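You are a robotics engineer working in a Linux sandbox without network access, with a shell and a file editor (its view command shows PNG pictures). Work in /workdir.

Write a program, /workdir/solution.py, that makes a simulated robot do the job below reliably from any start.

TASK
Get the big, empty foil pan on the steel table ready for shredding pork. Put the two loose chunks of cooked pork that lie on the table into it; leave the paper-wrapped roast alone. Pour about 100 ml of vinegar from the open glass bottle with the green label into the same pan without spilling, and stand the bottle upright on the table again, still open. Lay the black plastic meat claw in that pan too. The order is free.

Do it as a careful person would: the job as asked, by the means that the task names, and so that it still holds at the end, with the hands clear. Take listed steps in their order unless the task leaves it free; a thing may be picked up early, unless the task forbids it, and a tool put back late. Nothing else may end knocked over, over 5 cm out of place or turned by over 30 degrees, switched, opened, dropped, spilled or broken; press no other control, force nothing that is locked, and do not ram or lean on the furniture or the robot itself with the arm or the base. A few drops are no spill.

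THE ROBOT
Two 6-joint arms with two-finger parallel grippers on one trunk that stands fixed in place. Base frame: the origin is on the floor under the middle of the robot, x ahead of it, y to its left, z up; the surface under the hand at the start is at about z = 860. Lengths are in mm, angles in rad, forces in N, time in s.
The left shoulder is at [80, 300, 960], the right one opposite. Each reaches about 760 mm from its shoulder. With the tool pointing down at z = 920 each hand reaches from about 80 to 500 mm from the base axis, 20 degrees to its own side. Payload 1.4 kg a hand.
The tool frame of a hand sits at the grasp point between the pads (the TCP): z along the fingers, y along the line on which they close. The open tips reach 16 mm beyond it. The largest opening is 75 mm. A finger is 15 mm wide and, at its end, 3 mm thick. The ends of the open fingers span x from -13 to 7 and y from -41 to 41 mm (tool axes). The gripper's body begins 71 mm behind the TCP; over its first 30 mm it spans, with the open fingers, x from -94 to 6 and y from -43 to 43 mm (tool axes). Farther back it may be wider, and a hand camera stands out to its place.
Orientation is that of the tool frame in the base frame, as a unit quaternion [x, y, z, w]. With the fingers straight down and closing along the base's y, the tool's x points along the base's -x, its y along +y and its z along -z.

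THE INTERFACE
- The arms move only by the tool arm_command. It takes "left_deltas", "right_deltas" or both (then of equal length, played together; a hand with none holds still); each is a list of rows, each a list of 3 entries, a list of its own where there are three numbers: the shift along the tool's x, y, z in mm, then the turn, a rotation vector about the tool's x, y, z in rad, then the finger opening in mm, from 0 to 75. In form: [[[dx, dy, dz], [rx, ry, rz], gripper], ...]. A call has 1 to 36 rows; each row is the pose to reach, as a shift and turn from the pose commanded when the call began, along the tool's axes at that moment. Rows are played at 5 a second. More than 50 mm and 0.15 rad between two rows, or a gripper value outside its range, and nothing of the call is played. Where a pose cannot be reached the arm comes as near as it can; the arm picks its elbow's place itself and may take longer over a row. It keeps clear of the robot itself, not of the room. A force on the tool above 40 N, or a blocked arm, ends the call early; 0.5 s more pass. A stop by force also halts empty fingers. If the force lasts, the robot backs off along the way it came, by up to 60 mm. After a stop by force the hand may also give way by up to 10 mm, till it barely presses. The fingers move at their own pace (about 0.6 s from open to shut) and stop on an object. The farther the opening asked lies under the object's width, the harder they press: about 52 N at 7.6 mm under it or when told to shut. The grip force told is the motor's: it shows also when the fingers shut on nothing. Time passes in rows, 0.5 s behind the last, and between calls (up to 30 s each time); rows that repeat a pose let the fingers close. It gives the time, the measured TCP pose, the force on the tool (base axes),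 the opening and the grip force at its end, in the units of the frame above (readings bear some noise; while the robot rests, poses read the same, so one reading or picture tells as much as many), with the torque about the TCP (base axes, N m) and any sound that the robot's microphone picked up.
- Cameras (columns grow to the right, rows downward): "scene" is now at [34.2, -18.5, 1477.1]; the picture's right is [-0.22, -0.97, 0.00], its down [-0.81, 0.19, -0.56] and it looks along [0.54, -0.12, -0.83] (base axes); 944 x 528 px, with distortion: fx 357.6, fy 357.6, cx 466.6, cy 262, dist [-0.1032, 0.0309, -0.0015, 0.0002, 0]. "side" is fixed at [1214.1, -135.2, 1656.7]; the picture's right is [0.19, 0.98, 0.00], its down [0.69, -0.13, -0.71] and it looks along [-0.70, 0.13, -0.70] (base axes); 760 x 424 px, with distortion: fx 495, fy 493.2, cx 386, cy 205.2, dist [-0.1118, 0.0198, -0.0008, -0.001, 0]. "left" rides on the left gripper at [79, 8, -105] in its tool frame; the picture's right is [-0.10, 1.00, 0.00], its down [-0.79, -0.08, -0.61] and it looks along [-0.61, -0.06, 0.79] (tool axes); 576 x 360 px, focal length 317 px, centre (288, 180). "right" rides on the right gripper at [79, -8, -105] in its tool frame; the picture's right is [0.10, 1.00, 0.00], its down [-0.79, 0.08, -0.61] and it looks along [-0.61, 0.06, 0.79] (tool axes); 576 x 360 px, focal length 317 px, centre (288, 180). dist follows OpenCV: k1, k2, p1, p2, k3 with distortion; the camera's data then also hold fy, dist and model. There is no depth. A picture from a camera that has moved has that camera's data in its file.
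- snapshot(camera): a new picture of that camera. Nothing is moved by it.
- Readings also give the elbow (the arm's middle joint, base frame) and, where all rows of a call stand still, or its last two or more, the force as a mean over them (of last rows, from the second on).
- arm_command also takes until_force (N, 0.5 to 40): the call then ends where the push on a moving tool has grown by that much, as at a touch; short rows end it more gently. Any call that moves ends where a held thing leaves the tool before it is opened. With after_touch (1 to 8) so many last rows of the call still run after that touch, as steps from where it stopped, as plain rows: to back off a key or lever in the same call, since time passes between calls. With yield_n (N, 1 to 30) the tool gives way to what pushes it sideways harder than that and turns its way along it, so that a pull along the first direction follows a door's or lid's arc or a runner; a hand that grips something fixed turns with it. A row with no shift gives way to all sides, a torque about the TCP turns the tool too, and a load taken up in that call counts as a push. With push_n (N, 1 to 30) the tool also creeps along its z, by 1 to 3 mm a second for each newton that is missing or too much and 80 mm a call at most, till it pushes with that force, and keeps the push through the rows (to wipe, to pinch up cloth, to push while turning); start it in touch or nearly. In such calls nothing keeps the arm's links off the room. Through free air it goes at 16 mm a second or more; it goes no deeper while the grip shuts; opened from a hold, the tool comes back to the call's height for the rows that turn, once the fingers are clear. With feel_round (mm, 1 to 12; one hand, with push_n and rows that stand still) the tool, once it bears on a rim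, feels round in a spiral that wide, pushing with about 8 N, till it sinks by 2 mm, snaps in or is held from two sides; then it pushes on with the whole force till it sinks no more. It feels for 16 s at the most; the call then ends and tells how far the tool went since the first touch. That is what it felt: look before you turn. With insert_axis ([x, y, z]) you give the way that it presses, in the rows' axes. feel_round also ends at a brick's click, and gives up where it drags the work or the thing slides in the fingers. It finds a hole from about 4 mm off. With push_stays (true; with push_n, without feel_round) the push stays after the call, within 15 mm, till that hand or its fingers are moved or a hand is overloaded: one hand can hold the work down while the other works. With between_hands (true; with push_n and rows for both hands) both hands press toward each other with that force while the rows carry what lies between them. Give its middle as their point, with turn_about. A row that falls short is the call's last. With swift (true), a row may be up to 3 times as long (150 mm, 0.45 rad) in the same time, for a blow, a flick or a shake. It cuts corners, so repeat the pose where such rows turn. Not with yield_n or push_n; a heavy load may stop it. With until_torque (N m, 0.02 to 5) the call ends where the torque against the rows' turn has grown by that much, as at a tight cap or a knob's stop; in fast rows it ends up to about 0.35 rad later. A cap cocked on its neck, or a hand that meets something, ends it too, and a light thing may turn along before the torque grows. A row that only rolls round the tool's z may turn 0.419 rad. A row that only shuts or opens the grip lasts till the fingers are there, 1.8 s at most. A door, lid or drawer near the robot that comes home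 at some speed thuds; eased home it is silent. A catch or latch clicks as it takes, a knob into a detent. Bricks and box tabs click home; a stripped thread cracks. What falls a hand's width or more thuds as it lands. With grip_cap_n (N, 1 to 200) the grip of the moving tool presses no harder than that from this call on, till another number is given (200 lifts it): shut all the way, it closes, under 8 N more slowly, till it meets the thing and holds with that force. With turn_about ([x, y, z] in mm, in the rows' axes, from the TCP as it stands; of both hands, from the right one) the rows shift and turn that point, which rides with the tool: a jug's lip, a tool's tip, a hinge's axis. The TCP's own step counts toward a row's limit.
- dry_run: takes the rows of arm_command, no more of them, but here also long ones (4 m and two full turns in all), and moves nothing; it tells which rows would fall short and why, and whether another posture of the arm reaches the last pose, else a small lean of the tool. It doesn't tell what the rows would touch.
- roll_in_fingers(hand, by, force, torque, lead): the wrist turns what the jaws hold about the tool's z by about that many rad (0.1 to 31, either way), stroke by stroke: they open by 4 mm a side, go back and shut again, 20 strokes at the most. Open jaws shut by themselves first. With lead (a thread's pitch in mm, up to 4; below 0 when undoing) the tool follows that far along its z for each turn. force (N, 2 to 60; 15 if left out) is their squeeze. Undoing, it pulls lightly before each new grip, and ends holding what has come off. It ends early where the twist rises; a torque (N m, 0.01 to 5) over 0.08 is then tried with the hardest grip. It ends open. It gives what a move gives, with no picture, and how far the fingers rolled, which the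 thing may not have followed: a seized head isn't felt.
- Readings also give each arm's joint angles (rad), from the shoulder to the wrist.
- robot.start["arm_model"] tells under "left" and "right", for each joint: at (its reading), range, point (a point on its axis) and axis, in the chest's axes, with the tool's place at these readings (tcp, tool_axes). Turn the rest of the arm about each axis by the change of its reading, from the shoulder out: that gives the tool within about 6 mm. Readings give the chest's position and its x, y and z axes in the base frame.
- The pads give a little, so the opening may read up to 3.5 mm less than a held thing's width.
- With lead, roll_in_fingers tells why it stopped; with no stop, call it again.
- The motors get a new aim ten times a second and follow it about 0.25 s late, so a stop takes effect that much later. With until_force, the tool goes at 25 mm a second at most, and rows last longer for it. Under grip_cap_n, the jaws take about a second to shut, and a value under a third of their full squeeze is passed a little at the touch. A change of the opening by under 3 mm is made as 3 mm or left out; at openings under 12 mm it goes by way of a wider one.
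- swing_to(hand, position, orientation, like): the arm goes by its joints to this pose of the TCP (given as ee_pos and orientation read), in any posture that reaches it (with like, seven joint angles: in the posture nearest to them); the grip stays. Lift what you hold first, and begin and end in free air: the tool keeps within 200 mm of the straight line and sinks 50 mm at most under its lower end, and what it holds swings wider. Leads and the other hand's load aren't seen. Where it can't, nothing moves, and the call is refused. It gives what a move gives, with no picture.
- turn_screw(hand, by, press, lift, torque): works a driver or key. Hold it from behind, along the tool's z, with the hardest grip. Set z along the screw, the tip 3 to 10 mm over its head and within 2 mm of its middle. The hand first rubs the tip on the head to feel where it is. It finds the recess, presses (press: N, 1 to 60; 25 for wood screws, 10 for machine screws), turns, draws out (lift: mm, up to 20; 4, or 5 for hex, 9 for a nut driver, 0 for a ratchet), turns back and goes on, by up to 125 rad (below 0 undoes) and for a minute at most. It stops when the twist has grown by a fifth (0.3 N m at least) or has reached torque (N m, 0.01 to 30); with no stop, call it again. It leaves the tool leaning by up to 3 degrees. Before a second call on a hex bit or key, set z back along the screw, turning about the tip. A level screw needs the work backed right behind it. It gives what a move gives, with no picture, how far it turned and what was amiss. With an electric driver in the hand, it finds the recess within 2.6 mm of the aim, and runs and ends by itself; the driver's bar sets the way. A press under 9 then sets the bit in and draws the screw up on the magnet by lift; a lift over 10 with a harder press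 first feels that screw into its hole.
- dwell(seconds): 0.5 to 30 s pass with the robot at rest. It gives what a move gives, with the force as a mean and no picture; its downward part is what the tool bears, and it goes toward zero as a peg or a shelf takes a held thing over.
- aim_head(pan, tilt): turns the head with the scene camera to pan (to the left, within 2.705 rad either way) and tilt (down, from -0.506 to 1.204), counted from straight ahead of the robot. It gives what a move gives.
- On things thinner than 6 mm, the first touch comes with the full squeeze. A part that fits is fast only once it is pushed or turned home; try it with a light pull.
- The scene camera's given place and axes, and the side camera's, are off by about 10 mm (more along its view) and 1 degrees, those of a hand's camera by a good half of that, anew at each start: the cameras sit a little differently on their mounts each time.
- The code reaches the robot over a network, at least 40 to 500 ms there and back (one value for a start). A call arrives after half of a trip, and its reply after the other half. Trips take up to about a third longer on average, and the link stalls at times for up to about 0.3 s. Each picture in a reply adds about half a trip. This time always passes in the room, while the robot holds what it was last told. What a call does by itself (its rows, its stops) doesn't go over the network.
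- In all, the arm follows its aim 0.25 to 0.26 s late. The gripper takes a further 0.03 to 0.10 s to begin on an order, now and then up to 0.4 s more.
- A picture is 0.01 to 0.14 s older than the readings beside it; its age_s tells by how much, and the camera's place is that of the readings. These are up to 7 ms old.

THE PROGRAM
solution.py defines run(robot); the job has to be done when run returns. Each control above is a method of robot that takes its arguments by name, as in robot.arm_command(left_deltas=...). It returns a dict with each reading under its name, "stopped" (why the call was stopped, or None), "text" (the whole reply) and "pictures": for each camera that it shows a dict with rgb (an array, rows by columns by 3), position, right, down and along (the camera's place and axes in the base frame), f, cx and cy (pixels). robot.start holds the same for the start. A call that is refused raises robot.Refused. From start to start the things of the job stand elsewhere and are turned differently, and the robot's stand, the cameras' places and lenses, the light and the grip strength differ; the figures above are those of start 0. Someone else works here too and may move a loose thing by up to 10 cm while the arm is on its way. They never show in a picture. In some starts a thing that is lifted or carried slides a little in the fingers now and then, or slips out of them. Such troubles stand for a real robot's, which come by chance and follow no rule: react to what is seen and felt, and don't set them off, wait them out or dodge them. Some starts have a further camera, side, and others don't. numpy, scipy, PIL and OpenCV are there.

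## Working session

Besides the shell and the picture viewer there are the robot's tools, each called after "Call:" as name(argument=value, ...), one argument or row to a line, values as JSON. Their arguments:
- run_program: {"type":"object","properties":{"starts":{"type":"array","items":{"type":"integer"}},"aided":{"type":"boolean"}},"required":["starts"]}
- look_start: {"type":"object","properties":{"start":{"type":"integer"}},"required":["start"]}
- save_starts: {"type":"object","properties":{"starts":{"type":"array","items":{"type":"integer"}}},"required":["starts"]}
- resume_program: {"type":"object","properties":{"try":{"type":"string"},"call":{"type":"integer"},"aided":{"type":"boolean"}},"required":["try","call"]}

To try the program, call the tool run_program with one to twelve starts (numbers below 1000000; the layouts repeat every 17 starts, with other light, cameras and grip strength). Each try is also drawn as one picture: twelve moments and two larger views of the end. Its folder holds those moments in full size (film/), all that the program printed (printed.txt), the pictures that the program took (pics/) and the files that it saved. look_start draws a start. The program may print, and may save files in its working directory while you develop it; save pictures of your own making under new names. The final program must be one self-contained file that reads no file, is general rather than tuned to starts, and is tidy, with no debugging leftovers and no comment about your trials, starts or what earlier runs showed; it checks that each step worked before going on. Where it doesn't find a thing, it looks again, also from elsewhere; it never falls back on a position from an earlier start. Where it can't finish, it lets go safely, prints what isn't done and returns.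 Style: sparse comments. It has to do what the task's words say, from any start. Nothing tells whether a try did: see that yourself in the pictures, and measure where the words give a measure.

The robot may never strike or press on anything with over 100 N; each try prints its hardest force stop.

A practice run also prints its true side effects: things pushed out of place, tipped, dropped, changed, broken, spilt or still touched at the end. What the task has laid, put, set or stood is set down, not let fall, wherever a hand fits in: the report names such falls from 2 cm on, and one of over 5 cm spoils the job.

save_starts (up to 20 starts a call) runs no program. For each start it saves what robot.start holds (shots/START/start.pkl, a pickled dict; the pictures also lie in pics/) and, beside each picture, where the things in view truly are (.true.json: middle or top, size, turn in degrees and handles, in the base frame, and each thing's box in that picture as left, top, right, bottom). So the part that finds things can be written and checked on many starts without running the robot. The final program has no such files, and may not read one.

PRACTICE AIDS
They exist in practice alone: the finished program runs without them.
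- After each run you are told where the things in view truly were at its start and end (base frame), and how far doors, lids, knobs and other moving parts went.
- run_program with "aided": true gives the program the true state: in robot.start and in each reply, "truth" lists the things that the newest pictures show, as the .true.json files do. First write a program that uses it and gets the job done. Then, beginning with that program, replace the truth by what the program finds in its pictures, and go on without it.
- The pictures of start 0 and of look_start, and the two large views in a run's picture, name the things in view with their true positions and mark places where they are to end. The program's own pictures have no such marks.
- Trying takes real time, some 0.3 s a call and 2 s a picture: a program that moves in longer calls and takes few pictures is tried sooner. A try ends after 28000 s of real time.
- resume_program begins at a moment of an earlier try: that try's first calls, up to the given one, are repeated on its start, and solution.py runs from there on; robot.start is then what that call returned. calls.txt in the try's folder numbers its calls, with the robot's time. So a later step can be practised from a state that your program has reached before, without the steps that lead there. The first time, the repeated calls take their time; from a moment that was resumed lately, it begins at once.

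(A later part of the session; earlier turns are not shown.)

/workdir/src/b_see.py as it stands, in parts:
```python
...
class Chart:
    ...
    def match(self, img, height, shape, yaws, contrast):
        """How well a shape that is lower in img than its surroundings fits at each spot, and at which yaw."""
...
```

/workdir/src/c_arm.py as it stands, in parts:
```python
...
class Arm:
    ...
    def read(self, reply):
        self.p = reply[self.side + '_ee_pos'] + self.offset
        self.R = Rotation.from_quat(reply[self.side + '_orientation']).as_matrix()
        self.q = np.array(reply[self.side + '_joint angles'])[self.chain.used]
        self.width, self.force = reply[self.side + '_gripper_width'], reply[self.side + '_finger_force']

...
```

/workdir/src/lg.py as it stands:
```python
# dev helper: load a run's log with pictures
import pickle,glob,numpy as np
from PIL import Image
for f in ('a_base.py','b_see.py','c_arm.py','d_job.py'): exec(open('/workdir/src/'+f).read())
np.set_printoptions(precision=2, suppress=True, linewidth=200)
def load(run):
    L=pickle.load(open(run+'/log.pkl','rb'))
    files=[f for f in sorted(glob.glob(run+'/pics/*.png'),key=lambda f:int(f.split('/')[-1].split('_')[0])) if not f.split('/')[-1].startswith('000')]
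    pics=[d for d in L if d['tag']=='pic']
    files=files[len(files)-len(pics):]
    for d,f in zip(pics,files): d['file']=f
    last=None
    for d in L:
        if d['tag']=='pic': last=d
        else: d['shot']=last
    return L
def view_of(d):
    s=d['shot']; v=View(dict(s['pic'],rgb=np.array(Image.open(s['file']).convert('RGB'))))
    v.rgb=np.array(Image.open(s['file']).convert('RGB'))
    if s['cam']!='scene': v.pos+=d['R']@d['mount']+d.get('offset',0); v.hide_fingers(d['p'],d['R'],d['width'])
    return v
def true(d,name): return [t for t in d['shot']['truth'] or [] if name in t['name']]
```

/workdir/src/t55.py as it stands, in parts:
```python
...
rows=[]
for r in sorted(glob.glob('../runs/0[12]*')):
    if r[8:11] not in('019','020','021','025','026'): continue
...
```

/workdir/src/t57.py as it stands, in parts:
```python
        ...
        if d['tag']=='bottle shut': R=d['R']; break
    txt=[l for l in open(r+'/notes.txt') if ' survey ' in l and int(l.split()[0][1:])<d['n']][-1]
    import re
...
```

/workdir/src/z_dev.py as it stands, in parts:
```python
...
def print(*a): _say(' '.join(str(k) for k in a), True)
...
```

Call:
run_program(
  starts=[400,401,403,404,407,408,411,413,417,420,421,422],
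  aided=true,
)

```text
start 400: the program ran to its end; ended at 385 s after 240 calls; force stops 0; side effects: none; picture: runs/029_start400/film.png
truly, at the start (base frame, mm): piece of pork middle [436.0, -160.0, 885.0], turned 0.0 degrees; big foil pan middle [630.0, 90.0, 900.0], turned 0.0 degrees; piece of pork middle [432.0, -280.0, 887.0], turned 0.0 degrees; condiment bottle middle [550.0, 380.0, 976.0], turned 0.0 degrees; carving table top [800.0, 350.0, 860.0], turned 0.0 degrees; meat claw middle [632.0, -166.0, 871.0], turned 8.0 degrees; lid middle [420.0, 350.0, 869.0], turned 0.0 degrees; middle table drawer middle [511.0, 350.0, 719.0], slid to 0.0 (shut 0.0, open 380.0); right table drawer middle [511.0, -340.0, 719.0], slid to 0.0 (shut 0.0, open 380.0); kitchen scale middle [700.0, -370.0, 869.0], turned -90.0 degrees
truly, at the end (base frame, mm): piece of pork middle [501.0, 22.0, 889.0], turned -63.0 degrees; big foil pan middle [627.0, 79.0, 900.0], turned -1.0 degrees; piece of pork middle [478.0, 119.0, 891.0], turned 100.0 degrees; condiment bottle middle [551.0, 379.0, 976.0], turned 4.0 degrees; carving table top [800.0, 350.0, 860.0], turned 0.0 degrees; meat claw middle [655.0, 109.0, 875.0], turned 21.0 degrees; lid middle [420.0, 350.0, 869.0], turned 0.0 degrees; kitchen scale tare button middle [614.0, -425.0, 879.0], slid to -0.0 (shut 0.0, open 2.0)
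truly, parts that move: middle table drawer slides from 0 (shut) to 380 (open) mm: 0 at the start, 0 to 0 on the way, 0 at the end; right table drawer slides from 0 (shut) to 380 (open) mm: 0 at the start, 0 to 0 on the way, 0 at the end; kitchen scale tare button slides from 0 (shut) to 2 (open) mm: -0 at the start, -0 to -0 on the way, -0 at the end
Setback: stopped in row 9 (right hand): the held thing left the tool; the commanded pose is now the measured one
Setback: stopped in row 10 (right hand): the held thing left the tool; the commanded pose is now the measured one
Setback: the pork is not where it was
Done, with 101 ml of vinegar.

start 401: the program ran to its end; ended at 339 s after 197 calls; force stops 0; side effects: pork right piece11 tipped; pork right piece11 was dropped, not set down; picture: runs/029_start401/film.png
truly, at the start (base frame, mm): piece of pork middle [436.0, -260.0, 885.0], turned 0.0 degrees; big foil pan middle [630.0, -10.0, 900.0], turned 0.0 degrees; piece of pork middle [432.0, -380.0, 887.0], turned 0.0 degrees; condiment bottle middle [550.0, 280.0, 976.0], turned 0.0 degrees; carving table top [800.0, 250.0, 860.0], turned 0.0 degrees; meat claw middle [632.0, -266.0, 871.0], turned 8.0 degrees; lid middle [420.0, 250.0, 869.0], turned 0.0 degrees; middle table drawer middle [511.0, 250.0, 719.0], slid to 0.0 (shut 0.0, open 380.0); right table drawer middle [511.0, -440.0, 719.0], slid to 0.0 (shut 0.0, open 380.0); kitchen scale tare button middle [614.0, -525.0, 879.0], slid to -0.0 (shut 0.0, open 2.0); kitchen scale middle [700.0, -470.0, 869.0], turned -90.0 degrees
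truly, at the end (base frame, mm): piece of pork middle [451.0, -59.0, 875.0], turned -17.0 degrees; big foil pan middle [626.0, -12.0, 900.0], turned 0.0 degrees; piece of pork middle [474.0, 25.0, 891.0], turned 69.0 degrees; condiment bottle middle [555.0, 278.0, 976.0], turned -6.0 degrees; carving table top [800.0, 250.0, 860.0], turned 0.0 degrees; meat claw middle [617.0, -17.0, 875.0], turned 7.0 degrees; lid middle [420.0, 250.0, 869.0], turned 0.0 degrees; right table drawer middle [511.0, -440.0, 719.0], slid to 0.0 (shut 0.0, open 380.0); kitchen scale tare button middle [614.0, -525.0, 879.0], slid to -0.0 (shut 0.0, open 2.0)
truly, parts that move: middle table drawer slides from 0 (shut) to 380 (open) mm: 0 at the start, 0 to 0 on the way, 0 at the end; right table drawer slides from 0 (shut) to 380 (open) mm: 0 at the start, 0 to 0 on the way, 0 at the end; kitchen scale tare button slides from 0 (shut) to 2 (open) mm: -0 at the start, -0 to -0 on the way, -0 at the end
Setback: stopped in row 8 (right hand): the held thing left the tool; the commanded pose is now the measured one
Setback: there is no room to turn the chunk upright
Setback: there is no room to turn the chunk upright
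Done, with 98 ml of vinegar.

start 403: the program ran to its end; ended at 312 s after 178 calls; force stops 0; side effects: none; picture: runs/029_start403/film.png
truly, at the start (base frame, mm): piece of pork middle [436.0, -360.0, 885.0], turned 0.0 degrees; big foil pan middle [630.0, -110.0, 900.0], turned 0.0 degrees; piece of pork middle [432.0, -480.0, 887.0], turned 0.0 degrees; condiment bottle middle [550.0, 180.0, 976.0], turned 0.0 degrees; carving table top [800.0, 150.0, 860.0], turned 0.0 degrees; meat claw middle [632.0, -366.0, 871.0], turned 8.0 degrees; lid middle [420.0, 150.0, 869.0], turned 0.0 degrees; middle table drawer middle [511.0, 150.0, 719.0], slid to 0.0 (shut 0.0, open 380.0); right table drawer middle [511.0, -540.0, 719.0], slid to 0.0 (shut 0.0, open 380.0); kitchen scale tare button middle [614.0, -625.0, 879.0], slid to -0.0 (shut 0.0, open 2.0)
truly, at the end (base frame, mm): piece of pork middle [489.0, -68.0, 889.0], turned -2.0 degrees; big foil pan middle [629.0, -110.0, 900.0], turned 0.0 degrees; piece of pork middle [478.0, -164.0, 891.0], turned 90.0 degrees; condiment bottle middle [551.0, 180.0, 976.0], turned 0.0 degrees; carving table top [800.0, 150.0, 860.0], turned 0.0 degrees; meat claw middle [618.0, -121.0, 875.0], turned 10.0 degrees; lid middle [420.0, 150.0, 869.0], turned 0.0 degrees; right table drawer middle [511.0, -540.0, 719.0], slid to 0.0 (shut 0.0, open 380.0)
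truly, parts that move: middle table drawer slides from 0 (shut) to 380 (open) mm: 0 at the start, 0 to 0 on the way, 0 at the end; right table drawer slides from 0 (shut) to 380 (open) mm: 0 at the start, 0 to 0 on the way, 0 at the end; kitchen scale tare button slides from 0 (shut) to 2 (open) mm: -0 at the start, -0 to -0 on the way, -0 at the end
Done, with 102 ml of vinegar.

start 404: the program ran to its end; ended at 293 s after 181 calls; force stops 0; side effects: none; picture: runs/029_start404/film.png
truly, at the start (base frame, mm): piece of pork middle [436.0, -160.0, 885.0], turned 0.0 degrees; big foil pan middle [630.0, 90.0, 900.0], turned 0.0 degrees; piece of pork middle [432.0, -280.0, 887.0], turned 0.0 degrees; condiment bottle middle [550.0, 380.0, 976.0], turned 0.0 degrees; carving table top [800.0, 350.0, 860.0], turned 0.0 degrees; meat claw middle [632.0, -166.0, 871.0], turned 8.0 degrees; lid middle [420.0, 350.0, 869.0], turned 0.0 degrees; middle table drawer middle [511.0, 350.0, 719.0], slid to 0.0 (shut 0.0, open 380.0); right table drawer middle [511.0, -340.0, 719.0], slid to 0.0 (shut 0.0, open 380.0); kitchen scale tare button middle [614.0, -425.0, 879.0], slid to -0.0 (shut 0.0, open 2.0); kitchen scale middle [700.0, -370.0, 869.0], turned -90.0 degrees
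truly, at the end (base frame, mm): piece of pork middle [492.0, 138.0, 889.0], turned 91.0 degrees; big foil pan middle [629.0, 89.0, 900.0], turned 0.0 degrees; piece of pork middle [493.0, 42.0, 891.0], turned -52.0 degrees; condiment bottle middle [553.0, 380.0, 976.0], turned 0.0 degrees; carving table top [800.0, 350.0, 860.0], turned 0.0 degrees; meat claw middle [647.0, 105.0, 875.0], turned 24.0 degrees; lid middle [420.0, 350.0, 869.0], turned 0.0 degrees; kitchen scale tare button middle [614.0, -425.0, 879.0], slid to -0.0 (shut 0.0, open 2.0)
truly, parts that move: middle table drawer slides from 0 (shut) to 380 (open) mm: 0 at the start, 0 to 0 on the way, 0 at the end; right table drawer slides from 0 (shut) to 380 (open) mm: 0 at the start, 0 to 0 on the way, 0 at the end; kitchen scale tare button slides from 0 (shut) to 2 (open) mm: -0 at the start, -0 to -0 on the way, -0 at the end
Done, with 100 ml of vinegar.

start 407: the program ran to its end; ended at 301 s after 189 calls; force stops 0; side effects: none; picture: runs/029_start407/film.png
truly, at the start (base frame, mm): piece of pork middle [436.0, -260.0, 885.0], turned 0.0 degrees; big foil pan middle [630.0, -10.0, 900.0], turned 0.0 degrees; piece of pork middle [432.0, -380.0, 887.0], turned 0.0 degrees; condiment bottle middle [550.0, 280.0, 976.0], turned 0.0 degrees; carving table top [800.0, 250.0, 860.0], turned 0.0 degrees; meat claw middle [632.0, -266.0, 871.0], turned 8.0 degrees; lid middle [420.0, 250.0, 869.0], turned 0.0 degrees; middle table drawer middle [511.0, 250.0, 719.0], slid to 0.0 (shut 0.0, open 380.0); right table drawer middle [511.0, -440.0, 719.0], slid to 0.0 (shut 0.0, open 380.0); kitchen scale tare button middle [614.0, -525.0, 879.0], slid to -0.0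 (shut 0.0, open 2.0); kitchen scale middle [700.0, -470.0, 869.0], turned -90.0 degrees
truly, at the end (base frame, mm): piece of pork middle [485.0, 13.0, 889.0], turned 84.0 degrees; big foil pan middle [627.0, -8.0, 900.0], turned 0.0 degrees; piece of pork middle [470.0, -76.0, 891.0], turned 2.0 degrees; condiment bottle middle [554.0, 280.0, 976.0], turned -5.0 degrees; carving table top [800.0, 250.0, 860.0], turned 0.0 degrees; meat claw middle [610.0, -36.0, 875.0], turned 3.0 degrees; lid middle [420.0, 250.0, 869.0], turned 0.0 degrees; right table drawer middle [511.0, -440.0, 719.0], slid to 0.0 (shut 0.0, open 380.0); kitchen scale tare button middle [614.0, -525.0, 879.0], slid to -0.0 (shut 0.0, open 2.0)
truly, parts that move: middle table drawer slides from 0 (shut) to 380 (open) mm: 0 at the start, 0 to 0 on the way, 0 at the end; right table drawer slides from 0 (shut) to 380 (open) mm: 0 at the start, 0 to 0 on the way, 0 at the end; kitchen scale tare button slides from 0 (shut) to 2 (open) mm: -0 at the start, -0 to -0 on the way, -0 at the end
Setback: the pork is not where it was
Setback: out of reach
Done, with 102 ml of vinegar.

start 408: the program ran to its end; ended at 329 s after 174 calls; force stops 0; side effects: none; picture: runs/029_start408/film.png
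truly, at the start (base frame, mm): piece of pork middle [436.0, -260.0, 885.0], turned 0.0 degrees; big foil pan middle [630.0, -10.0, 900.0], turned 0.0 degrees; piece of pork middle [432.0, -380.0, 887.0], turned 0.0 degrees; condiment bottle middle [550.0, 280.0, 976.0], turned 0.0 degrees; carving table top [800.0, 250.0, 860.0], turned 0.0 degrees; meat claw middle [632.0, -266.0, 871.0], turned 8.0 degrees; lid middle [420.0, 250.0, 869.0], turned 0.0 degrees; middle table drawer middle [511.0, 250.0, 719.0], slid to 0.0 (shut 0.0, open 380.0); right table drawer middle [511.0, -440.0, 719.0], slid to 0.0 (shut 0.0, open 380.0); kitchen scale middle [700.0, -470.0, 869.0], turned -90.0 degrees
truly, at the end (base frame, mm): piece of pork middle [485.0, -76.0, 889.0], turned -10.0 degrees; big foil pan middle [629.0, -10.0, 900.0], turned 0.0 degrees; piece of pork middle [485.0, 8.0, 891.0], turned 81.0 degrees; condiment bottle middle [549.0, 278.0, 976.0], turned 0.0 degrees; carving table top [800.0, 250.0, 860.0], turned 0.0 degrees; meat claw middle [615.0, -39.0, 875.0], turned 5.0 degrees; lid middle [420.0, 250.0, 869.0], turned 0.0 degrees; right table drawer middle [511.0, -440.0, 719.0], slid to 0.0 (shut 0.0, open 380.0); kitchen scale tare button middle [614.0, -525.0, 879.0], slid to -0.0 (shut 0.0, open 2.0)
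truly, parts that move: middle table drawer slides from 0 (shut) to 380 (open) mm: 0 at the start, 0 to 0 on the way, 0 at the end; right table drawer slides from 0 (shut) to 380 (open) mm: 0 at the start, 0 to 0 on the way, 0 at the end; kitchen scale tare button slides from 0 (shut) to 2 (open) mm: -0 at the start, -0 to -0 on the way, -0 at the end
Done, with 98 ml of vinegar.

start 411: the program ran to its end; ended at 366 s after 210 calls; force stops 0; side effects: none; picture: runs/029_start411/film.png
truly, at the start (base frame, mm): piece of pork middle [436.0, -260.0, 885.0], turned 0.0 degrees; big foil pan middle [630.0, -10.0, 900.0], turned 0.0 degrees; piece of pork middle [432.0, -380.0, 887.0], turned 0.0 degrees; condiment bottle middle [550.0, 280.0, 976.0], turned 0.0 degrees; carving table top [800.0, 250.0, 860.0], turned 0.0 degrees; meat claw middle [632.0, -266.0, 871.0], turned 8.0 degrees; lid middle [420.0, 250.0, 869.0], turned 0.0 degrees; middle table drawer middle [511.0, 250.0, 719.0], slid to 0.0 (shut 0.0, open 380.0); right table drawer middle [511.0, -440.0, 719.0], slid to 0.0 (shut 0.0, open 380.0); kitchen scale tare button middle [614.0, -525.0, 879.0], slid to -0.0 (shut 0.0, open 2.0); kitchen scale middle [700.0, -470.0, 869.0], turned -90.0 degrees
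truly, at the end (base frame, mm): piece of pork middle [478.0, -36.0, 889.0], turned 82.0 degrees; big foil pan middle [625.0, -10.0, 900.0], turned 0.0 degrees; piece of pork middle [461.0, 40.0, 891.0], turned 96.0 degrees; condiment bottle middle [561.0, 269.0, 976.0], turned -8.0 degrees; carving table top [800.0, 250.0, 860.0], turned 0.0 degrees; meat claw middle [616.0, -19.0, 875.0], turned 7.0 degrees; lid middle [420.0, 250.0, 869.0], turned 0.0 degrees; right table drawer middle [511.0, -440.0, 719.0], slid to 0.0 (shut 0.0, open 380.0); kitchen scale tare button middle [614.0, -525.0, 879.0], slid to -0.0 (shut 0.0, open 2.0)
truly, parts that move: middle table drawer slides from 0 (shut) to 380 (open) mm: 0 at the start, 0 to 0 on the way, 0 at the end; right table drawer slides from 0 (shut) to 380 (open) mm: 0 at the start, 0 to 0 on the way, 0 at the end; kitchen scale tare button slides from 0 (shut) to 2 (open) mm: -0 at the start, -0 to -0 on the way, -0 at the end
Setback: stopped in row 11 (right hand): the held thing left the tool; the commanded pose is now the measured one
Done, with 95 ml of vinegar.

start 413: the program ran to its end; ended at 401 s after 241 calls; force stops 0; side effects: none; picture: runs/029_start413/film.png
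truly, at the start (base frame, mm): piece of pork middle [436.0, -160.0, 885.0], turned 0.0 degrees; big foil pan middle [630.0, 90.0, 900.0], turned 0.0 degrees; piece of pork middle [432.0, -280.0, 887.0], turned 0.0 degrees; condiment bottle middle [550.0, 380.0, 976.0], turned 0.0 degrees; carving table top [800.0, 350.0, 860.0], turned 0.0 degrees; meat claw middle [632.0, -166.0, 871.0], turned 8.0 degrees; lid middle [420.0, 350.0, 869.0], turned 0.0 degrees; middle table drawer middle [511.0, 350.0, 719.0], slid to 0.0 (shut 0.0, open 380.0); right table drawer middle [511.0, -340.0, 719.0], slid to 0.0 (shut 0.0, open 380.0); kitchen scale middle [700.0, -370.0, 869.0], turned -90.0 degrees
truly, at the end (base frame, mm): piece of pork middle [534.0, 41.0, 889.0], turned 23.0 degrees; big foil pan middle [623.0, 86.0, 900.0], turned 0.0 degrees; piece of pork middle [470.0, 120.0, 891.0], turned 102.0 degrees; condiment bottle middle [547.0, 374.0, 976.0], turned 4.0 degrees; carving table top [800.0, 350.0, 860.0], turned 0.0 degrees; meat claw middle [641.0, 107.0, 875.0], turned 25.0 degrees; lid middle [420.0, 350.0, 869.0], turned 0.0 degrees; kitchen scale tare button middle [614.0, -425.0, 879.0], slid to -0.0 (shut 0.0, open 2.0)
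truly, parts that move: middle table drawer slides from 0 (shut) to 380 (open) mm: 0 at the start, 0 to 0 on the way, 0 at the end; right table drawer slides from 0 (shut) to 380 (open) mm: 0 at the start, 0 to 0 on the way, 0 at the end; kitchen scale tare button slides from 0 (shut) to 2 (open) mm: -0 at the start, -0 to -0 on the way, -0 at the end
Setback: stopped in row 10 (right hand): the held thing left the tool; the commanded pose is now the measured one
Setback: stopped in row 12 (right hand): the held thing left the tool; the commanded pose is now the measured one
Setback: stopped in row 8 (right hand): the held thing left the tool; the commanded pose is now the measured one
Done, with 104 ml of vinegar.

start 417: the program ran to its end; ended at 291 s after 178 calls; force stops 0; side effects: none; picture: runs/029_start417/film.png
truly, at the start (base frame, mm): piece of pork middle [436.0, -160.0, 885.0], turned 0.0 degrees; big foil pan middle [630.0, 90.0, 900.0], turned 0.0 degrees; piece of pork middle [432.0, -280.0, 887.0], turned 0.0 degrees; condiment bottle middle [550.0, 380.0, 976.0], turned 0.0 degrees; carving table top [800.0, 350.0, 860.0], turned 0.0 degrees; meat claw middle [632.0, -166.0, 871.0], turned 8.0 degrees; lid middle [420.0, 350.0, 869.0], turned 0.0 degrees; middle table drawer middle [511.0, 350.0, 719.0], slid to 0.0 (shut 0.0, open 380.0); right table drawer middle [511.0, -340.0, 719.0], slid to 0.0 (shut 0.0, open 380.0); kitchen scale middle [700.0, -370.0, 869.0], turned -90.0 degrees
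truly, at the end (base frame, mm): piece of pork middle [540.0, 22.0, 889.0], turned -37.0 degrees; big foil pan middle [630.0, 91.0, 900.0], turned 0.0 degrees; piece of pork middle [483.0, 110.0, 891.0], turned 82.0 degrees; condiment bottle middle [550.0, 380.0, 976.0], turned 1.0 degrees; carving table top [800.0, 350.0, 860.0], turned 0.0 degrees; meat claw middle [655.0, 101.0, 875.0], turned 22.0 degrees; lid middle [420.0, 350.0, 869.0], turned 0.0 degrees; kitchen scale tare button middle [614.0, -425.0, 879.0], slid to -0.0 (shut 0.0, open 2.0)
truly, parts that move: middle table drawer slides from 0 (shut) to 380 (open) mm: 0 at the start, 0 to 0 on the way, 0 at the end; right table drawer slides from 0 (shut) to 380 (open) mm: 0 at the start, 0 to 0 on the way, 0 at the end; kitchen scale tare button slides from 0 (shut) to 2 (open) mm: -0 at the start, -0 to -0 on the way, -0 at the end
Done, with 98 ml of vinegar.

start 420: the program ran to its end; ended at 367 s after 216 calls; force stops 0; side effects: none; picture: runs/029_start420/film.png
truly, at the start (base frame, mm): piece of pork middle [436.0, -360.0, 885.0], turned 0.0 degrees; big foil pan middle [630.0, -110.0, 900.0], turned 0.0 degrees; piece of pork middle [432.0, -480.0, 887.0], turned 0.0 degrees; condiment bottle middle [550.0, 180.0, 976.0], turned 0.0 degrees; carving table top [800.0, 150.0, 860.0], turned 0.0 degrees; meat claw middle [632.0, -366.0, 871.0], turned 8.0 degrees; lid middle [420.0, 150.0, 869.0], turned 0.0 degrees; middle table drawer middle [511.0, 150.0, 719.0], slid to 0.0 (shut 0.0, open 380.0); right table drawer middle [511.0, -540.0, 719.0], slid to 0.0 (shut 0.0, open 380.0); kitchen scale tare button middle [614.0, -625.0, 879.0], slid to -0.0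 (shut 0.0, open 2.0)
truly, at the end (base frame, mm): piece of pork middle [482.0, -49.0, 889.0], turned 84.0 degrees; big foil pan middle [629.0, -110.0, 900.0], turned 0.0 degrees; piece of pork middle [488.0, -153.0, 891.0], turned 1.0 degrees; condiment bottle middle [548.0, 176.0, 976.0], turned 0.0 degrees; carving table top [800.0, 150.0, 860.0], turned 0.0 degrees; meat claw middle [626.0, -107.0, 875.0], turned 10.0 degrees; lid middle [420.0, 150.0, 869.0], turned 0.0 degrees; right table drawer middle [511.0, -540.0, 719.0], slid to 0.0 (shut 0.0, open 380.0)
truly, parts that move: middle table drawer slides from 0 (shut) to 380 (open) mm: 0 at the start, 0 to 0 on the way, 0 at the end; right table drawer slides from 0 (shut) to 380 (open) mm: 0 at the start, 0 to 0 on the way, 0 at the end; kitchen scale tare button slides from 0 (shut) to 2 (open) mm: -0 at the start, -0 to -0 on the way, -0 at the end
Setback: the bottle has slid in the fingers
Done, with 100 ml of vinegar.

start 421: the program ran to its end; ended at 304 s after 190 calls; force stops 0; side effects: none; picture: runs/029_start421/film.png
truly, at the start (base frame, mm): piece of pork middle [436.0, -160.0, 885.0], turned 0.0 degrees; big foil pan middle [630.0, 90.0, 900.0], turned 0.0 degrees; piece of pork middle [432.0, -280.0, 887.0], turned 0.0 degrees; condiment bottle middle [550.0, 380.0, 976.0], turned 0.0 degrees; carving table top [800.0, 350.0, 860.0], turned 0.0 degrees; meat claw middle [632.0, -166.0, 871.0], turned 8.0 degrees; lid middle [420.0, 350.0, 869.0], turned 0.0 degrees; middle table drawer middle [511.0, 350.0, 719.0], slid to 0.0 (shut 0.0, open 380.0); right table drawer middle [511.0, -340.0, 719.0], slid to 0.0 (shut 0.0, open 380.0); kitchen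 scale tare button middle [614.0, -425.0, 879.0], slid to -0.0 (shut 0.0, open 2.0); kitchen scale middle [700.0, -370.0, 869.0], turned -90.0 degrees
truly, at the end (base frame, mm): piece of pork middle [551.0, 29.0, 889.0], turned 11.0 degrees; big foil pan middle [632.0, 91.0, 900.0], turned 1.0 degrees; piece of pork middle [484.0, 126.0, 891.0], turned 102.0 degrees; condiment bottle middle [553.0, 380.0, 976.0], turned 0.0 degrees; carving table top [800.0, 350.0, 860.0], turned 0.0 degrees; meat claw middle [644.0, 109.0, 875.0], turned 25.0 degrees; lid middle [420.0, 350.0, 869.0], turned 0.0 degrees; kitchen scale tare button middle [614.0, -425.0, 879.0], slid to -0.0 (shut 0.0, open 2.0)
truly, parts that move: middle table drawer slides from 0 (shut) to 380 (open) mm: 0 at the start, 0 to 0 on the way, 0 at the end; right table drawer slides from 0 (shut) to 380 (open) mm: 0 at the start, 0 to 0 on the way, 0 at the end; kitchen scale tare button slides from 0 (shut) to 2 (open) mm: -0 at the start, -0 to -0 on the way, -0 at the end
Setback: the pork is not where it was
Done, with 104 ml of vinegar.

start 422: the program ran to its end; ended at 364 s after 176 calls; force stops 0; side effects: none; picture: runs/029_start422/film.png
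truly, at the start (base frame, mm): piece of pork middle [436.0, -260.0, 885.0], turned 0.0 degrees; big foil pan middle [630.0, -10.0, 900.0], turned 0.0 degrees; piece of pork middle [432.0, -380.0, 887.0], turned 0.0 degrees; condiment bottle middle [550.0, 280.0, 976.0], turned 0.0 degrees; carving table top [800.0, 250.0, 860.0], turned 0.0 degrees; meat claw middle [632.0, -266.0, 871.0], turned 8.0 degrees; lid middle [420.0, 250.0, 869.0], turned 0.0 degrees; middle table drawer middle [511.0, 250.0, 719.0], slid to 0.0 (shut 0.0, open 380.0); right table drawer middle [511.0, -440.0, 719.0], slid to 0.0 (shut 0.0, open 380.0); kitchen scale tare button middle [614.0, -525.0, 879.0], slid to -0.0 (shut 0.0, open 2.0); kitchen scale middle [700.0, -470.0, 869.0], turned -90.0 degrees
truly, at the end (base frame, mm): piece of pork middle [514.0, -69.0, 889.0], turned 1.0 degrees; big foil pan middle [629.0, -10.0, 900.0], turned 0.0 degrees; piece of pork middle [501.0, 29.0, 891.0], turned 72.0 degrees; condiment bottle middle [551.0, 279.0, 976.0], turned 0.0 degrees; carving table top [800.0, 250.0, 860.0], turned 0.0 degrees; meat claw middle [646.0, -19.0, 875.0], turned 5.0 degrees; lid middle [420.0, 250.0, 869.0], turned 0.0 degrees; right table drawer middle [511.0, -440.0, 719.0], slid to 0.0 (shut 0.0, open 380.0); kitchen scale tare button middle [614.0, -525.0, 879.0], slid to -0.0 (shut 0.0, open 2.0)
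truly, parts that move: middle table drawer slides from 0 (shut) to 380 (open) mm: 0 at the start, 0 to 0 on the way, 0 at the end; right table drawer slides from 0 (shut) to 380 (open) mm: 0 at the start, 0 to 0 on the way, 0 at the end; kitchen scale tare button slides from 0 (shut) to 2 (open) mm: -0 at the start, -0 to -0 on the way, -0 at the end
Done, with 105 ml of vinegar.
```

```bash
cd /workdir/runs/029_start401 && cut -c1-230 notes.txt | sed -n 1,90p
```

```text
#2 t5 parked  | p[ 199.5  498.6 1019. ] e[-0.5 -1.4 -1. ] r[-0.4  0.6 -0.4] w75.0 f0 load0.000
#3 t5 mount [-9.5   2.81  6.35] 0.893
#5 t10 parked  | p[ 197.3 -497.5 1018.3] e[-2.7  2.5 -1.7] r[0.2 0.3 0.2] w75.0 f0 load0.000
#6 t10 mount [-2.53  2.22  2.12] 0.997
#8 t12 survey [pan(642,-11 y1 s0.68) pork(455,-380 y6 s0.44) pork(435,-258 y6 s0.41) claw(591,-264 y6 s0.45) bottle(549,276 y0 s0.81)]
#8 t12 plans [[14.600 claw] [13.700 pork] [15.800 pork]]
#8 t12 place 10.530 [claw(498,-26 y10 s0.45)]
#8 t12 pick claw(591,-264 y6 s0.45)
#10 t18 height 10.000 0.458
#10 t18 spot claw(591,-264 y6 s0.45) [claw(584,-266 y6 s0.46)] | p[ 574.2 -244.9  997.9] e[-0.7 -2.3  2.9] r[-0.2 -0.5 -0. ] w44.0 f0 load0.000
#14 t22 height 2.000 0.374
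#14 t22 spot claw(584,-266 y6 s0.45) [claw(588,-268 y4 s0.37)] | p[ 568.2 -267.5  921.2] e[-0.7 -0.  -1.6] r[ 0.2 -0.1  0.3] w44.0 f0 load0.000
#19 t26 height 6.000 0.370
#19 t26 spot claw(588,-268 y4 s0.45) [claw(588,-268 y4 s0.38)] | p[ 573.8 -268.5  924.7] e[-0.1 -0.3 -1. ] r[ 0.1  0.3 -0.1] w44.0 f0 load0.000
#25 t33 down  | p[ 589.  -267.9  886.9] e[ 0.5 -0.1  7.9] r[ 0.  -0.7  0.1] w44.0 f0 load0.000
#27 t36 shut  | p[ 588.5 -267.7  882.9] e[0.  0.1 3.9] r[ 0.2 -0.4  0.2] w21.5 f16 load0.000
#27 t36 align [-2. -3.  0.] [-2. -3.  0.]
#29 t40 lifted  | p[ 587.8 -265.4 1012.2] e[-0.7  2.3 -5.7] r[0.  0.1 0.3] w21.5 f16 load0.150
#31 t41 pan [pan(639,-14 y1 s0.64)]
#31 t41 place 47.694 [claw(568,-27 y5 s0.45) pork(497,-65 y4 s0.41) pork(483,31 y98 s0.44)]
#31 t41 release 0 0 0 [567.85 -27.19 882.88]
#33 t48 over pan(640,-14 y1 s0.68) | p[ 566.8  -25.5 1015.8] e[-1.1  1.7 -2.1] r[1.  0.  0.2] w21.2 f17 load0.150
#36 t52 placed  | p[572.4 -22.8 889.1] e[4.5 4.4 5.2] r[ 0.9 -1.2  0. ] w21.2 f17 load0.050
#38 t54 open  | p[574.3 -21.7 888.6] e[6.4 5.5 4.7] r[ 1.  -1.8 -0.1] w39.2 f0 load0.050
#41 t61 parked  | p[ 198.2 -496.9 1017.3] e[-1.8  3.1 -2.7] r[ 0.2  0.4 -0.2] w39.2 f0 load0.000
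#43 t62 survey [pan(638,-12 y1 s0.68) pork(452,-382 y6 s0.44) pork(432,-260 y6 s0.43) claw(573,-24 y6 s0.41) bottle(549,270 y0 s0.80)]
#43 t62 plans [[13.700 pork] [15.800 pork]]
#43 t62 place 15.772 [pork(495,-63 y4 s0.43)]
#43 t62 pick pork(432,-260 y6 s0.43)
#46 t69 spot pork(432,-260 y6 s0.43) [pork(415,-256 y8 s0.41) pork(395,-347 y44 s0.23)] | p[ 399.5 -262.9 1002.2] e[-0.   0.6 -0.8] r[-0.3 -0.   0.2] w75.0 f0 load0.000
#51 t73 spot pork(415,-256 y8 s0.43) [pork(415,-258 y5 s0.46)] | p[ 402.8 -257.   941.4] e[-0.7  0.8 -1.6] r[0.  0.3 0.2] w75.0 f0 load0.000
#54 t75 spot pork(415,-258 y5 s0.43) [pork(416,-259 y8 s0.45)] | p[ 404.7 -257.5  942.5] e[ 0.9  1.5 -0.5] r[ 0.2 -0.1  0.1] w75.0 f0 load0.000
#58 t79 down  | p[ 415.8 -259.4  891.9] e[ 0.  -0.3 -1.1] r[ 0.1  0.1 -0.2] w75.0 f0 load0.000
#60 t82 shut  | p[ 415.5 -259.3  891.6] e[-0.3 -0.2 -1.4] r[-0.   0.2 -0.1] w57.0 f10 load0.000
#60 t82 align [-7.44  0.39  0.  ] [-9.44 -2.61  0.  ]
#62 t86 lifted  | p[ 414.3 -259.7 1018.1] e[-1.2 -0.4 -8.5] r[ 0.   1.4 -0.1] w56.8 f9 load0.150
#64 t87 pan [pan(631,-12 y1 s0.68)]
#64 t87 place 37.471 [pork(488,-63 y7 s0.43) pork(474,33 y99 s0.44)]
#64 t87 release 0 0 0 [479.67 -63.73 891.58]
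#65 TEXT stopped in row 8 (right hand): the held thing left the tool; the commanded pose is now the measured one []
Setback: stopped in row 8 (right hand): the held thing left the tool; the commanded pose is now the measured one
#69 t101 parked  | p[ 199.8 -497.  1019.6] e[-0.2  3.  -0.4] r[0.1 0.5 0.2] w75.0 f0 load0.000
#71 t102 survey [pan(628,-14 y1 s0.67) pork(448,-65 y-18 s0.51) pork(445,-382 y6 s0.45) claw(564,-24 y6 s0.43) bottle(540,273 y0 s0.80)]
#71 t102 pick pork(448,-65 y-18 s0.51)
#74 t111 spot pork(448,-65 y-18 s0.51) [pork(441,-72 y-36 s0.47)] | p[ 438.3  -91.7 1002.9] e[-0.3  0.7 -0.1] r[-0.2  0.1  0.2] w75.0 f0 load0.000
#74 t111 righting -inf 1 414.000 -36 60 -180 [ 439.31 -390.11  898.  ]
Setback: there is no room to turn the chunk upright
#76 t118 parked  | p[ 198.4 -497.8 1018.2] e[-1.6  2.2 -1.8] r[0.2 0.6 0.7] w75.0 f0 load0.000
#78 t120 survey [pan(628,-14 y1 s0.67) pork(448,-65 y-18 s0.52) pork(445,-382 y6 s0.44) claw(564,-24 y6 s0.43) bottle(540,273 y0 s0.80)]
#78 t120 pick pork(448,-65 y-18 s0.52)
#80 t127 spot pork(448,-65 y-18 s0.52) [pork(440,-72 y-36 s0.45)] | p[ 438.5  -94.4 1006.2] e[-0.1 -2.   3.2] r[ 0.  -0.7 -0.6] w75.0 f0 load0.000
#80 t127 righting -inf 1 414.000 -36 60 -180 [ 438.06 -390.11  898.  ]
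Setback: there is no room to turn the chunk upright
#82 t135 parked  | p[ 199.2 -498.  1017.8] e[-0.8  2.  -2.2] r[0.3 0.6 0.4] w75.0 f0 load0.000
#84 t136 survey [pan(628,-14 y1 s0.67) pork(445,-382 y6 s0.44) pork(448,-65 y-18 s0.52) claw(564,-24 y6 s0.43) bottle(540,273 y0 s0.80)]
#84 t136 plans [[13.100 pork]]
#84 t136 place 18.293 [pork(484,7 y74 s0.44)]
#84 t136 pick pork(445,-382 y6 s0.44)
#86 t142 spot pork(445,-382 y6 s0.44) [pork(427,-370 y6 s0.44)] | p[ 409.1 -386.8 1003.7] e[-2.9 -0.9  0.7] r[-0.2 -0.2 -0.4] w75.0 f0 load0.000
#91 t146 spot pork(427,-370 y6 s0.44) [pork(430,-374 y0 s0.49)] | p[ 415.8 -370.4  941. ] e[ 0.   0.4 -2. ] r[-0.1  0.2  0.2] w75.0 f0 load0.000
#94 t148 spot pork(430,-374 y0 s0.44) [pork(429,-375 y0 s0.49)] | p[ 418.6 -374.7  943.1] e[ 0.6 -0.3  0.1] r[ 0.1 -0.1 -0.2] w75.0 f0 load0.000
#98 t152 down  | p[ 428.7 -375.5  892.2] e[-0.6 -0.6 -0.8] r[-0.1 -0.  -0.2] w75.0 f0 load0.000
#100 t155 shut  | p[ 429.1 -375.1  892. ] e[-0.2 -0.2 -1. ] r[-0.  -0.1 -0.2] w53.8 f9 load0.000
#100 t155 align [-4.84  2.33  0.  ] [-14.28  -0.28   0.  ]
#102 t159 lifted  | p[ 426.8 -373.9 1020.5] e[-2.3  1.2 -6.5] r[ 0.1  0.8 -0.3] w53.5 f9 load0.150
#104 t160 pan [pan(623,-12 y1 s0.67)]
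#104 t160 place 19.001 [pork(478,21 y69 s0.44)]
#104 t160 release 0 0 0 [475.62  13.92 896.15]
#106 t166 over pan(623,-12 y1 s0.67) | p[ 473.    13.3 1029.8] e[-2.6 -0.6 -1.4] r[ 0.7  0.2 -0.7] w52.8 f11 load0.150
#109 t169 placed  | p[472.1  13.3 900.2] e[-3.5 -0.6  3. ] r[ 0.5  0.3 -0.5] w52.8 f11 load0.050
#111 t171 open  | p[473.   13.  898.3] e[-2.6 -0.9  1.1] r[ 0.3  0.4 -0.2] w70.8 f0 load0.050
#114 t180 parked  | p[ 200.2 -497.6 1019.1] e[ 0.2  2.4 -0.9] r[ 0.2 -0.1  0.4] w70.8 f0 load0.000
#116 t182 survey [pan(623,-12 y1 s0.65) pork(480,28 y72 s0.46) pork(442,-62 y-18 s0.52) claw(561,-21 y6 s0.43) bottle(537,273 y0 s0.81)]
#116 t182 plans []
#120 t190 bottle [559.35 290.53 874.41] [-0.05 -0.09  0.99] 1.684 | p[ 441.9  400.6 1012.8] e[ 0.6 -0.6 -0.2] r[-0.   0.1 -0.1] w75.0 f0 load0.000
#122 t192 bottle [557.76 282.66 869.32] [-0.1  -0.02  1.  ] 1.440 | p[484.5 372.2 990.2] e[-0.3  0.  -1.7] r[-0.  -0.2  0.8] w75.0 f0 load0.000
#126 t196 bottle [554.2  281.13 870.  ] [-0.1  -0.02  1.  ] 1.375 | p[509.  333.  972.4] e[ 0.4 -0.3  0.5] r[0.  0.1 0. ] w75.0 f0 load0.000
#130 t199 bottle [555.16 277.97 870.38] [-0.11  0.02  0.99] 1.369 | p[518.3 314.  971.5] e[-0.  -0.2 -1.1] r[ 0.  -0.1 -0.1] w75.0 f0 load0.000
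#135 t203 bottle [556.19 282.23 867.86] [-0.11 -0.01  0.99] 1.185 | p[534.6 295.6 974.1] e[0.8 1.1 1. ] r[ 0.  -0.3  0.1] w75.0 f0 load0.000
#139 t207 bottle shut  | p[545.8 280.7 969.5] e[ 0.4  0.3 -0.9] r[-0.   0.1  0.1] w64.5 f55 load0.000
#140 t207 gauge [-0.14  2.33  0.01 -0.01] 0.547 31.000 0.151
#140 t207 gauge [-0.14  2.33  0.01 -0.01] 0.547 10.250 0.207
#142 t210 gauge [-0.14  1.35 -0.01 -0.  ] 0.554 29.750 0.199
#142 t210 gauge [-0.14  1.35 -0.01 -0.  ] 0.554 9.500 0.182
#142 t210 bottle lifted 1.500 | p[544.9 279.9 993. ] e[ -0.9  -0.8 -11.5] r[-0.5  0.9 -0.2] w64.5 f55 load0.630
#144 t214 gauge [ 0.19  1.27  0.   -0.  ] 0.570 30.250 0.189
#144 t214 gauge [ 0.19  1.27  0.   -0.  ] 0.570 9.500 0.201
#144 t214 bottle lifted 0.000 | p[ 548.5  281.4 1091.7] e[  2.7   0.7 -12.8] r[-0.4  1.  -0. ] w64.5 f55 load0.630
#146 t215 pan [pan(623,-12 y1 s0.65)]
#146 t215 pour at 66.825 [562.62  26.58 860.  ] [429.67   3.14 860.  ] -80
```

View /workdir/runs/029_start401/film.png

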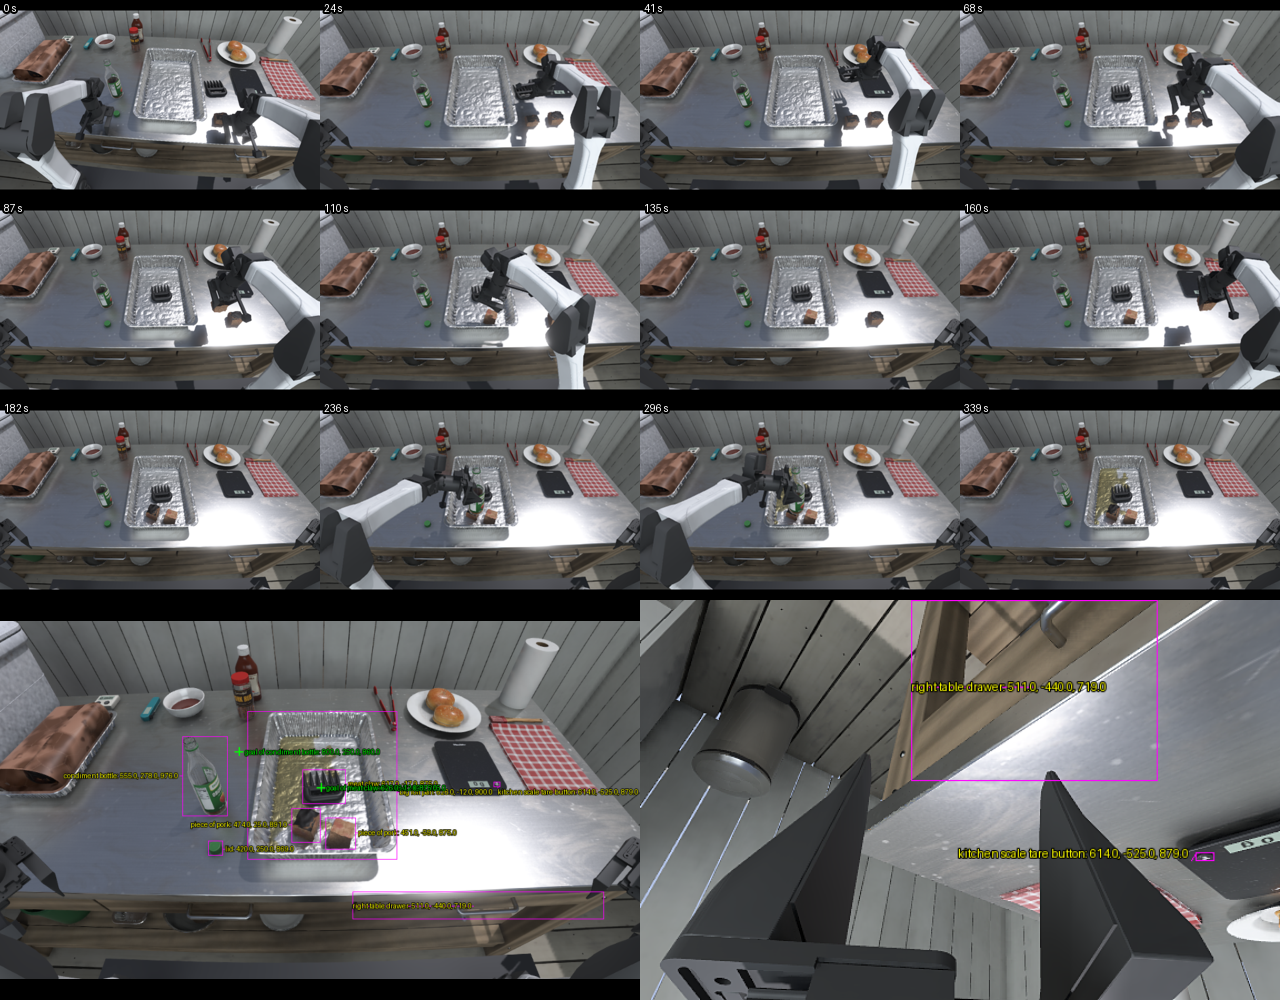

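```bash
cd /workdir/runs && ls 029_start401; cat 029_start401/printed.txt; grep -l "left the tool" */notes.txt | wc -l; ls -d 0[12]* | wc -l; cd ../src; cat > t58.py <<'EOF'
exec(open('lg.py').read())
import re
for r in sorted(glob.glob('../runs/0[12]*')):
    try: T=open(r+'/notes.txt').read().split('\n')
    except: continue
    for i,l in enumerate(T):
        if 'TEXT' in l and 'left the tool' in l:
            prev=[k for k in T[:i] if re.match(r'#\d+ t\d+ ',k)]
            pick=[k for k in prev if ' pick ' in k or ' bottle shut' in k][-1]
            nxt=[k for k in T[i:] if ' survey ' in k][:1]
            print(r[8:],l[l.find('row'):][:7],'after',prev[-1].split()[2],'|',' '.join(pick.split()[2:5])[:32],'->',re.sub(r' s0\.\d\d|pan\(.*?\) |bottle\(.*?\)','',nxt[0].split('survey')[1]) if nxt else '')
EOF
python t58.py
```

```text
calls.txt
film
film.png
log.pkl
notes.txt
pics
printed.txt
solution.py
Setback: stopped in row 8 (right hand): the held thing left the tool; the commanded pose is now the measured one
Setback: there is no room to turn the chunk upright
Setback: there is no room to turn the chunk upright
Done, with 98 ml of vinegar.
26
103Traceback (most recent call last):
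  File "/workdir/src/t58.py", line 9, in <module>
    pick=[k for k in prev if ' pick ' in k or ' bottle shut' in k][-1]
         ~~~~~~~~~~~~~~~~~~~~~~~~~~~~~~~~~~~~~~~~~~~~~~~~~~~~~~~~~^^^^
IndexError: list index out of range
```

```bash
cd /workdir/src; sed -i "s/pick=\[k for k in prev if ' pick ' in k or ' bottle shut' in k\]\[-1\]/pick=(['? ? ?']+[k for k in prev if ' pick ' in k or ' bottle shut' in k])[-1]/" t58.py; python t58.py
```

```text
012_start0 row 3 ( after shut | ? -> 
014_start12 row 7 ( after shut | pick claw(579,-384 y12 ->  [pork(485,-70 y-84) pork(485,-160 y6) ]
014_start12 row 12  after gauge | bottle shut | ->  [pork(485,-70 y-84) pork(485,-160 y6) claw(600,-117 y-6) ]
014_start12 row 12  after gauge | bottle shut | ->  [pork(485,-70 y-84) pork(485,-160 y6) claw(600,-117 y-6) ]
015_start0 row 7 ( after shut | pick pork(442,-348 y6 ->  [pork(515,-212 y12) claw(567,6 y6) ]
015_start12 row 8 ( after shut | pick pork(445,-502 y6 ->  [pork(478,-175 y6) claw(576,-138 y6) ]Traceback (most recent call last):
  File "/workdir/src/t58.py", line 11, in <module>
    print(r[8:],l[l.find('row'):][:7],'after',prev[-1].split()[2],'|',' '.join(pick.split()[2:5])[:32],'->',re.sub(r' s0\.\d\d|pan\(.*?\) |bottle\(.*?\)','',nxt[0].split('survey')[1]) if nxt else '')
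                                              ~~~~^^^^
IndexError: list index out of range
```

```bash
cd /workdir/src; sed -i "s/prev=\[k for k in T\[:i\]/prev=['? ? ?']+[k for k in T[:i]/" t58.py; python t58.py | tail -n +7
```

```text
016_start12 row 1 ( after ? | ? -> 
017_start12 row 3 ( after look | ? -> 
018_start9 row 10  after gauge | bottle shut | ->  [pork(512,162 y-6) pork(502,70 y-6) pork(462,152 y0) claw(606,120 y18) ]
019_start12 row 12  after shut | pick pork(422,-370 y6 ->  [pork(445,-502 y6) pork(388,-385 y6) claw(579,-129 y6) ]
019_start12 row 12  after shut | pick pork(388,-385 y6 ->  [pork(445,-502 y6) pork(340,-390 y6) claw(579,-129 y6) ]
020_start15 row 9 ( after shut | pick claw(561,-276 y6 ->  [pork(422,-395 y6) pork(405,-268 y6) claw(558,-270 y0) ]
020_start15 row 12  after shut | pick pork(422,-395 y6 ->  [pork(438,-78 y6) pork(428,-405 y6) claw(525,-42 y0) ]
021_start201 row 9 ( after shut | pick pork(428,-262 y6 ->  [pork(445,-388 y6) pork(422,-265 y12) claw(573,-36 y6) ]
021_start201 row 7 ( after bottle | bottle shut | ->  [pork(492,15 y-78) pork(475,-72 y18) claw(573,-27 y0) ]
024_start0 row 3 ( after shut | pick pork(442,-298 y-30 ->  [pork(448,-322 y72) pork(428,-228 y6) claw(579,-237 y6) ]
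025_start300 row 11  after shut | pick claw(576,-258 y6 ->  [pork(438,-378 y6) pork(418,-250 y6) claw(567,-261 y-6) ]
025_start304 row 11  after shut | pick pork(430,-280 y6 ->  [pork(452,-412 y6) pork(420,-282 y12) claw(573,-48 y6) ]
025_start306 row 10  after release | pick pork(410,-270 y6 ->  [pork(428,-400 y6) claw(555,-48 y0) ]
025_start307 row 12  after shut | pick pork(492,-298 y6 ->  [pork(442,-385 y6) pork(482,-305 y24) claw(558,-36 y6) ]
025_start309 row 14  after shut | pick claw(564,-240 y6 ->  [pork(480,-42 y-60) pork(432,-358 y6) claw(591,-237 y0) ]
026_start319 row 11  after shut | pick pork(428,-265 y6 ->  [pork(410,-145 y6) pork(428,-272 y-12) claw(570,93 y18) ]
026_start328 row 8 ( after shut | pick claw(564,-159 y6 ->  [pork(412,-150 y6) pork(428,-272 y6) claw(570,-153 y0) ]
026_start39 row 6 ( after shut | pick pork(438,-155 y6 ->  [pork(535,152 y66) pork(460,-145 y-6) claw(654,114 y24) ]
027_start332 row 12  after align | pick pork(452,-282 y6 ->  [pork(425,-158 y6) pork(482,-322 y-54) claw(627,99 y18) ]
027_start352 row 11  after gauge | bottle shut | ->  [pork(478,-55 y-84) pork(482,-148 y12) claw(561,-108 y6) ]
027_start39 row 12  after align | pick claw(594,-165 y6 ->  [pork(450,-280 y6) pork(432,-158 y6) claw(588,-168 y0) ]
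029_start400 row 9 ( after align | pick claw(561,-162 y6 ->  [pork(432,-160 y6) pork(450,-282 y6) claw(597,-162 y0) ]
029_start400 row 10  after align | pick claw(597,-162 y0 ->  [pork(452,-285 y6) pork(435,-162 y6) claw(606,-168 y0) ]
029_start401 row 8 ( after release | pick pork(432,-260 y6 ->  [pork(448,-65 y-18) pork(445,-382 y6) claw(564,-24 y6) ]
029_start411 row 11  after align | pick pork(422,-262 y6 ->  [pork(440,-388 y6) pork(415,-258 y18) claw(561,-30 y6) ]
029_start413 row 10  after align | pick claw(561,-171 y6 ->  [pork(450,-288 y6) pork(428,-162 y6) claw(588,-162 y0) ]
029_start413 row 12  after align | pick pork(425,-162 y6 ->  [pork(472,125 y-72) pork(422,-162 y24) claw(585,87 y24) ]
029_start413 row 8 ( after align | pick pork(422,-162 y24 ->  [pork(472,125 y-72) pork(415,-162 y36) claw(582,87 y24) ]
```

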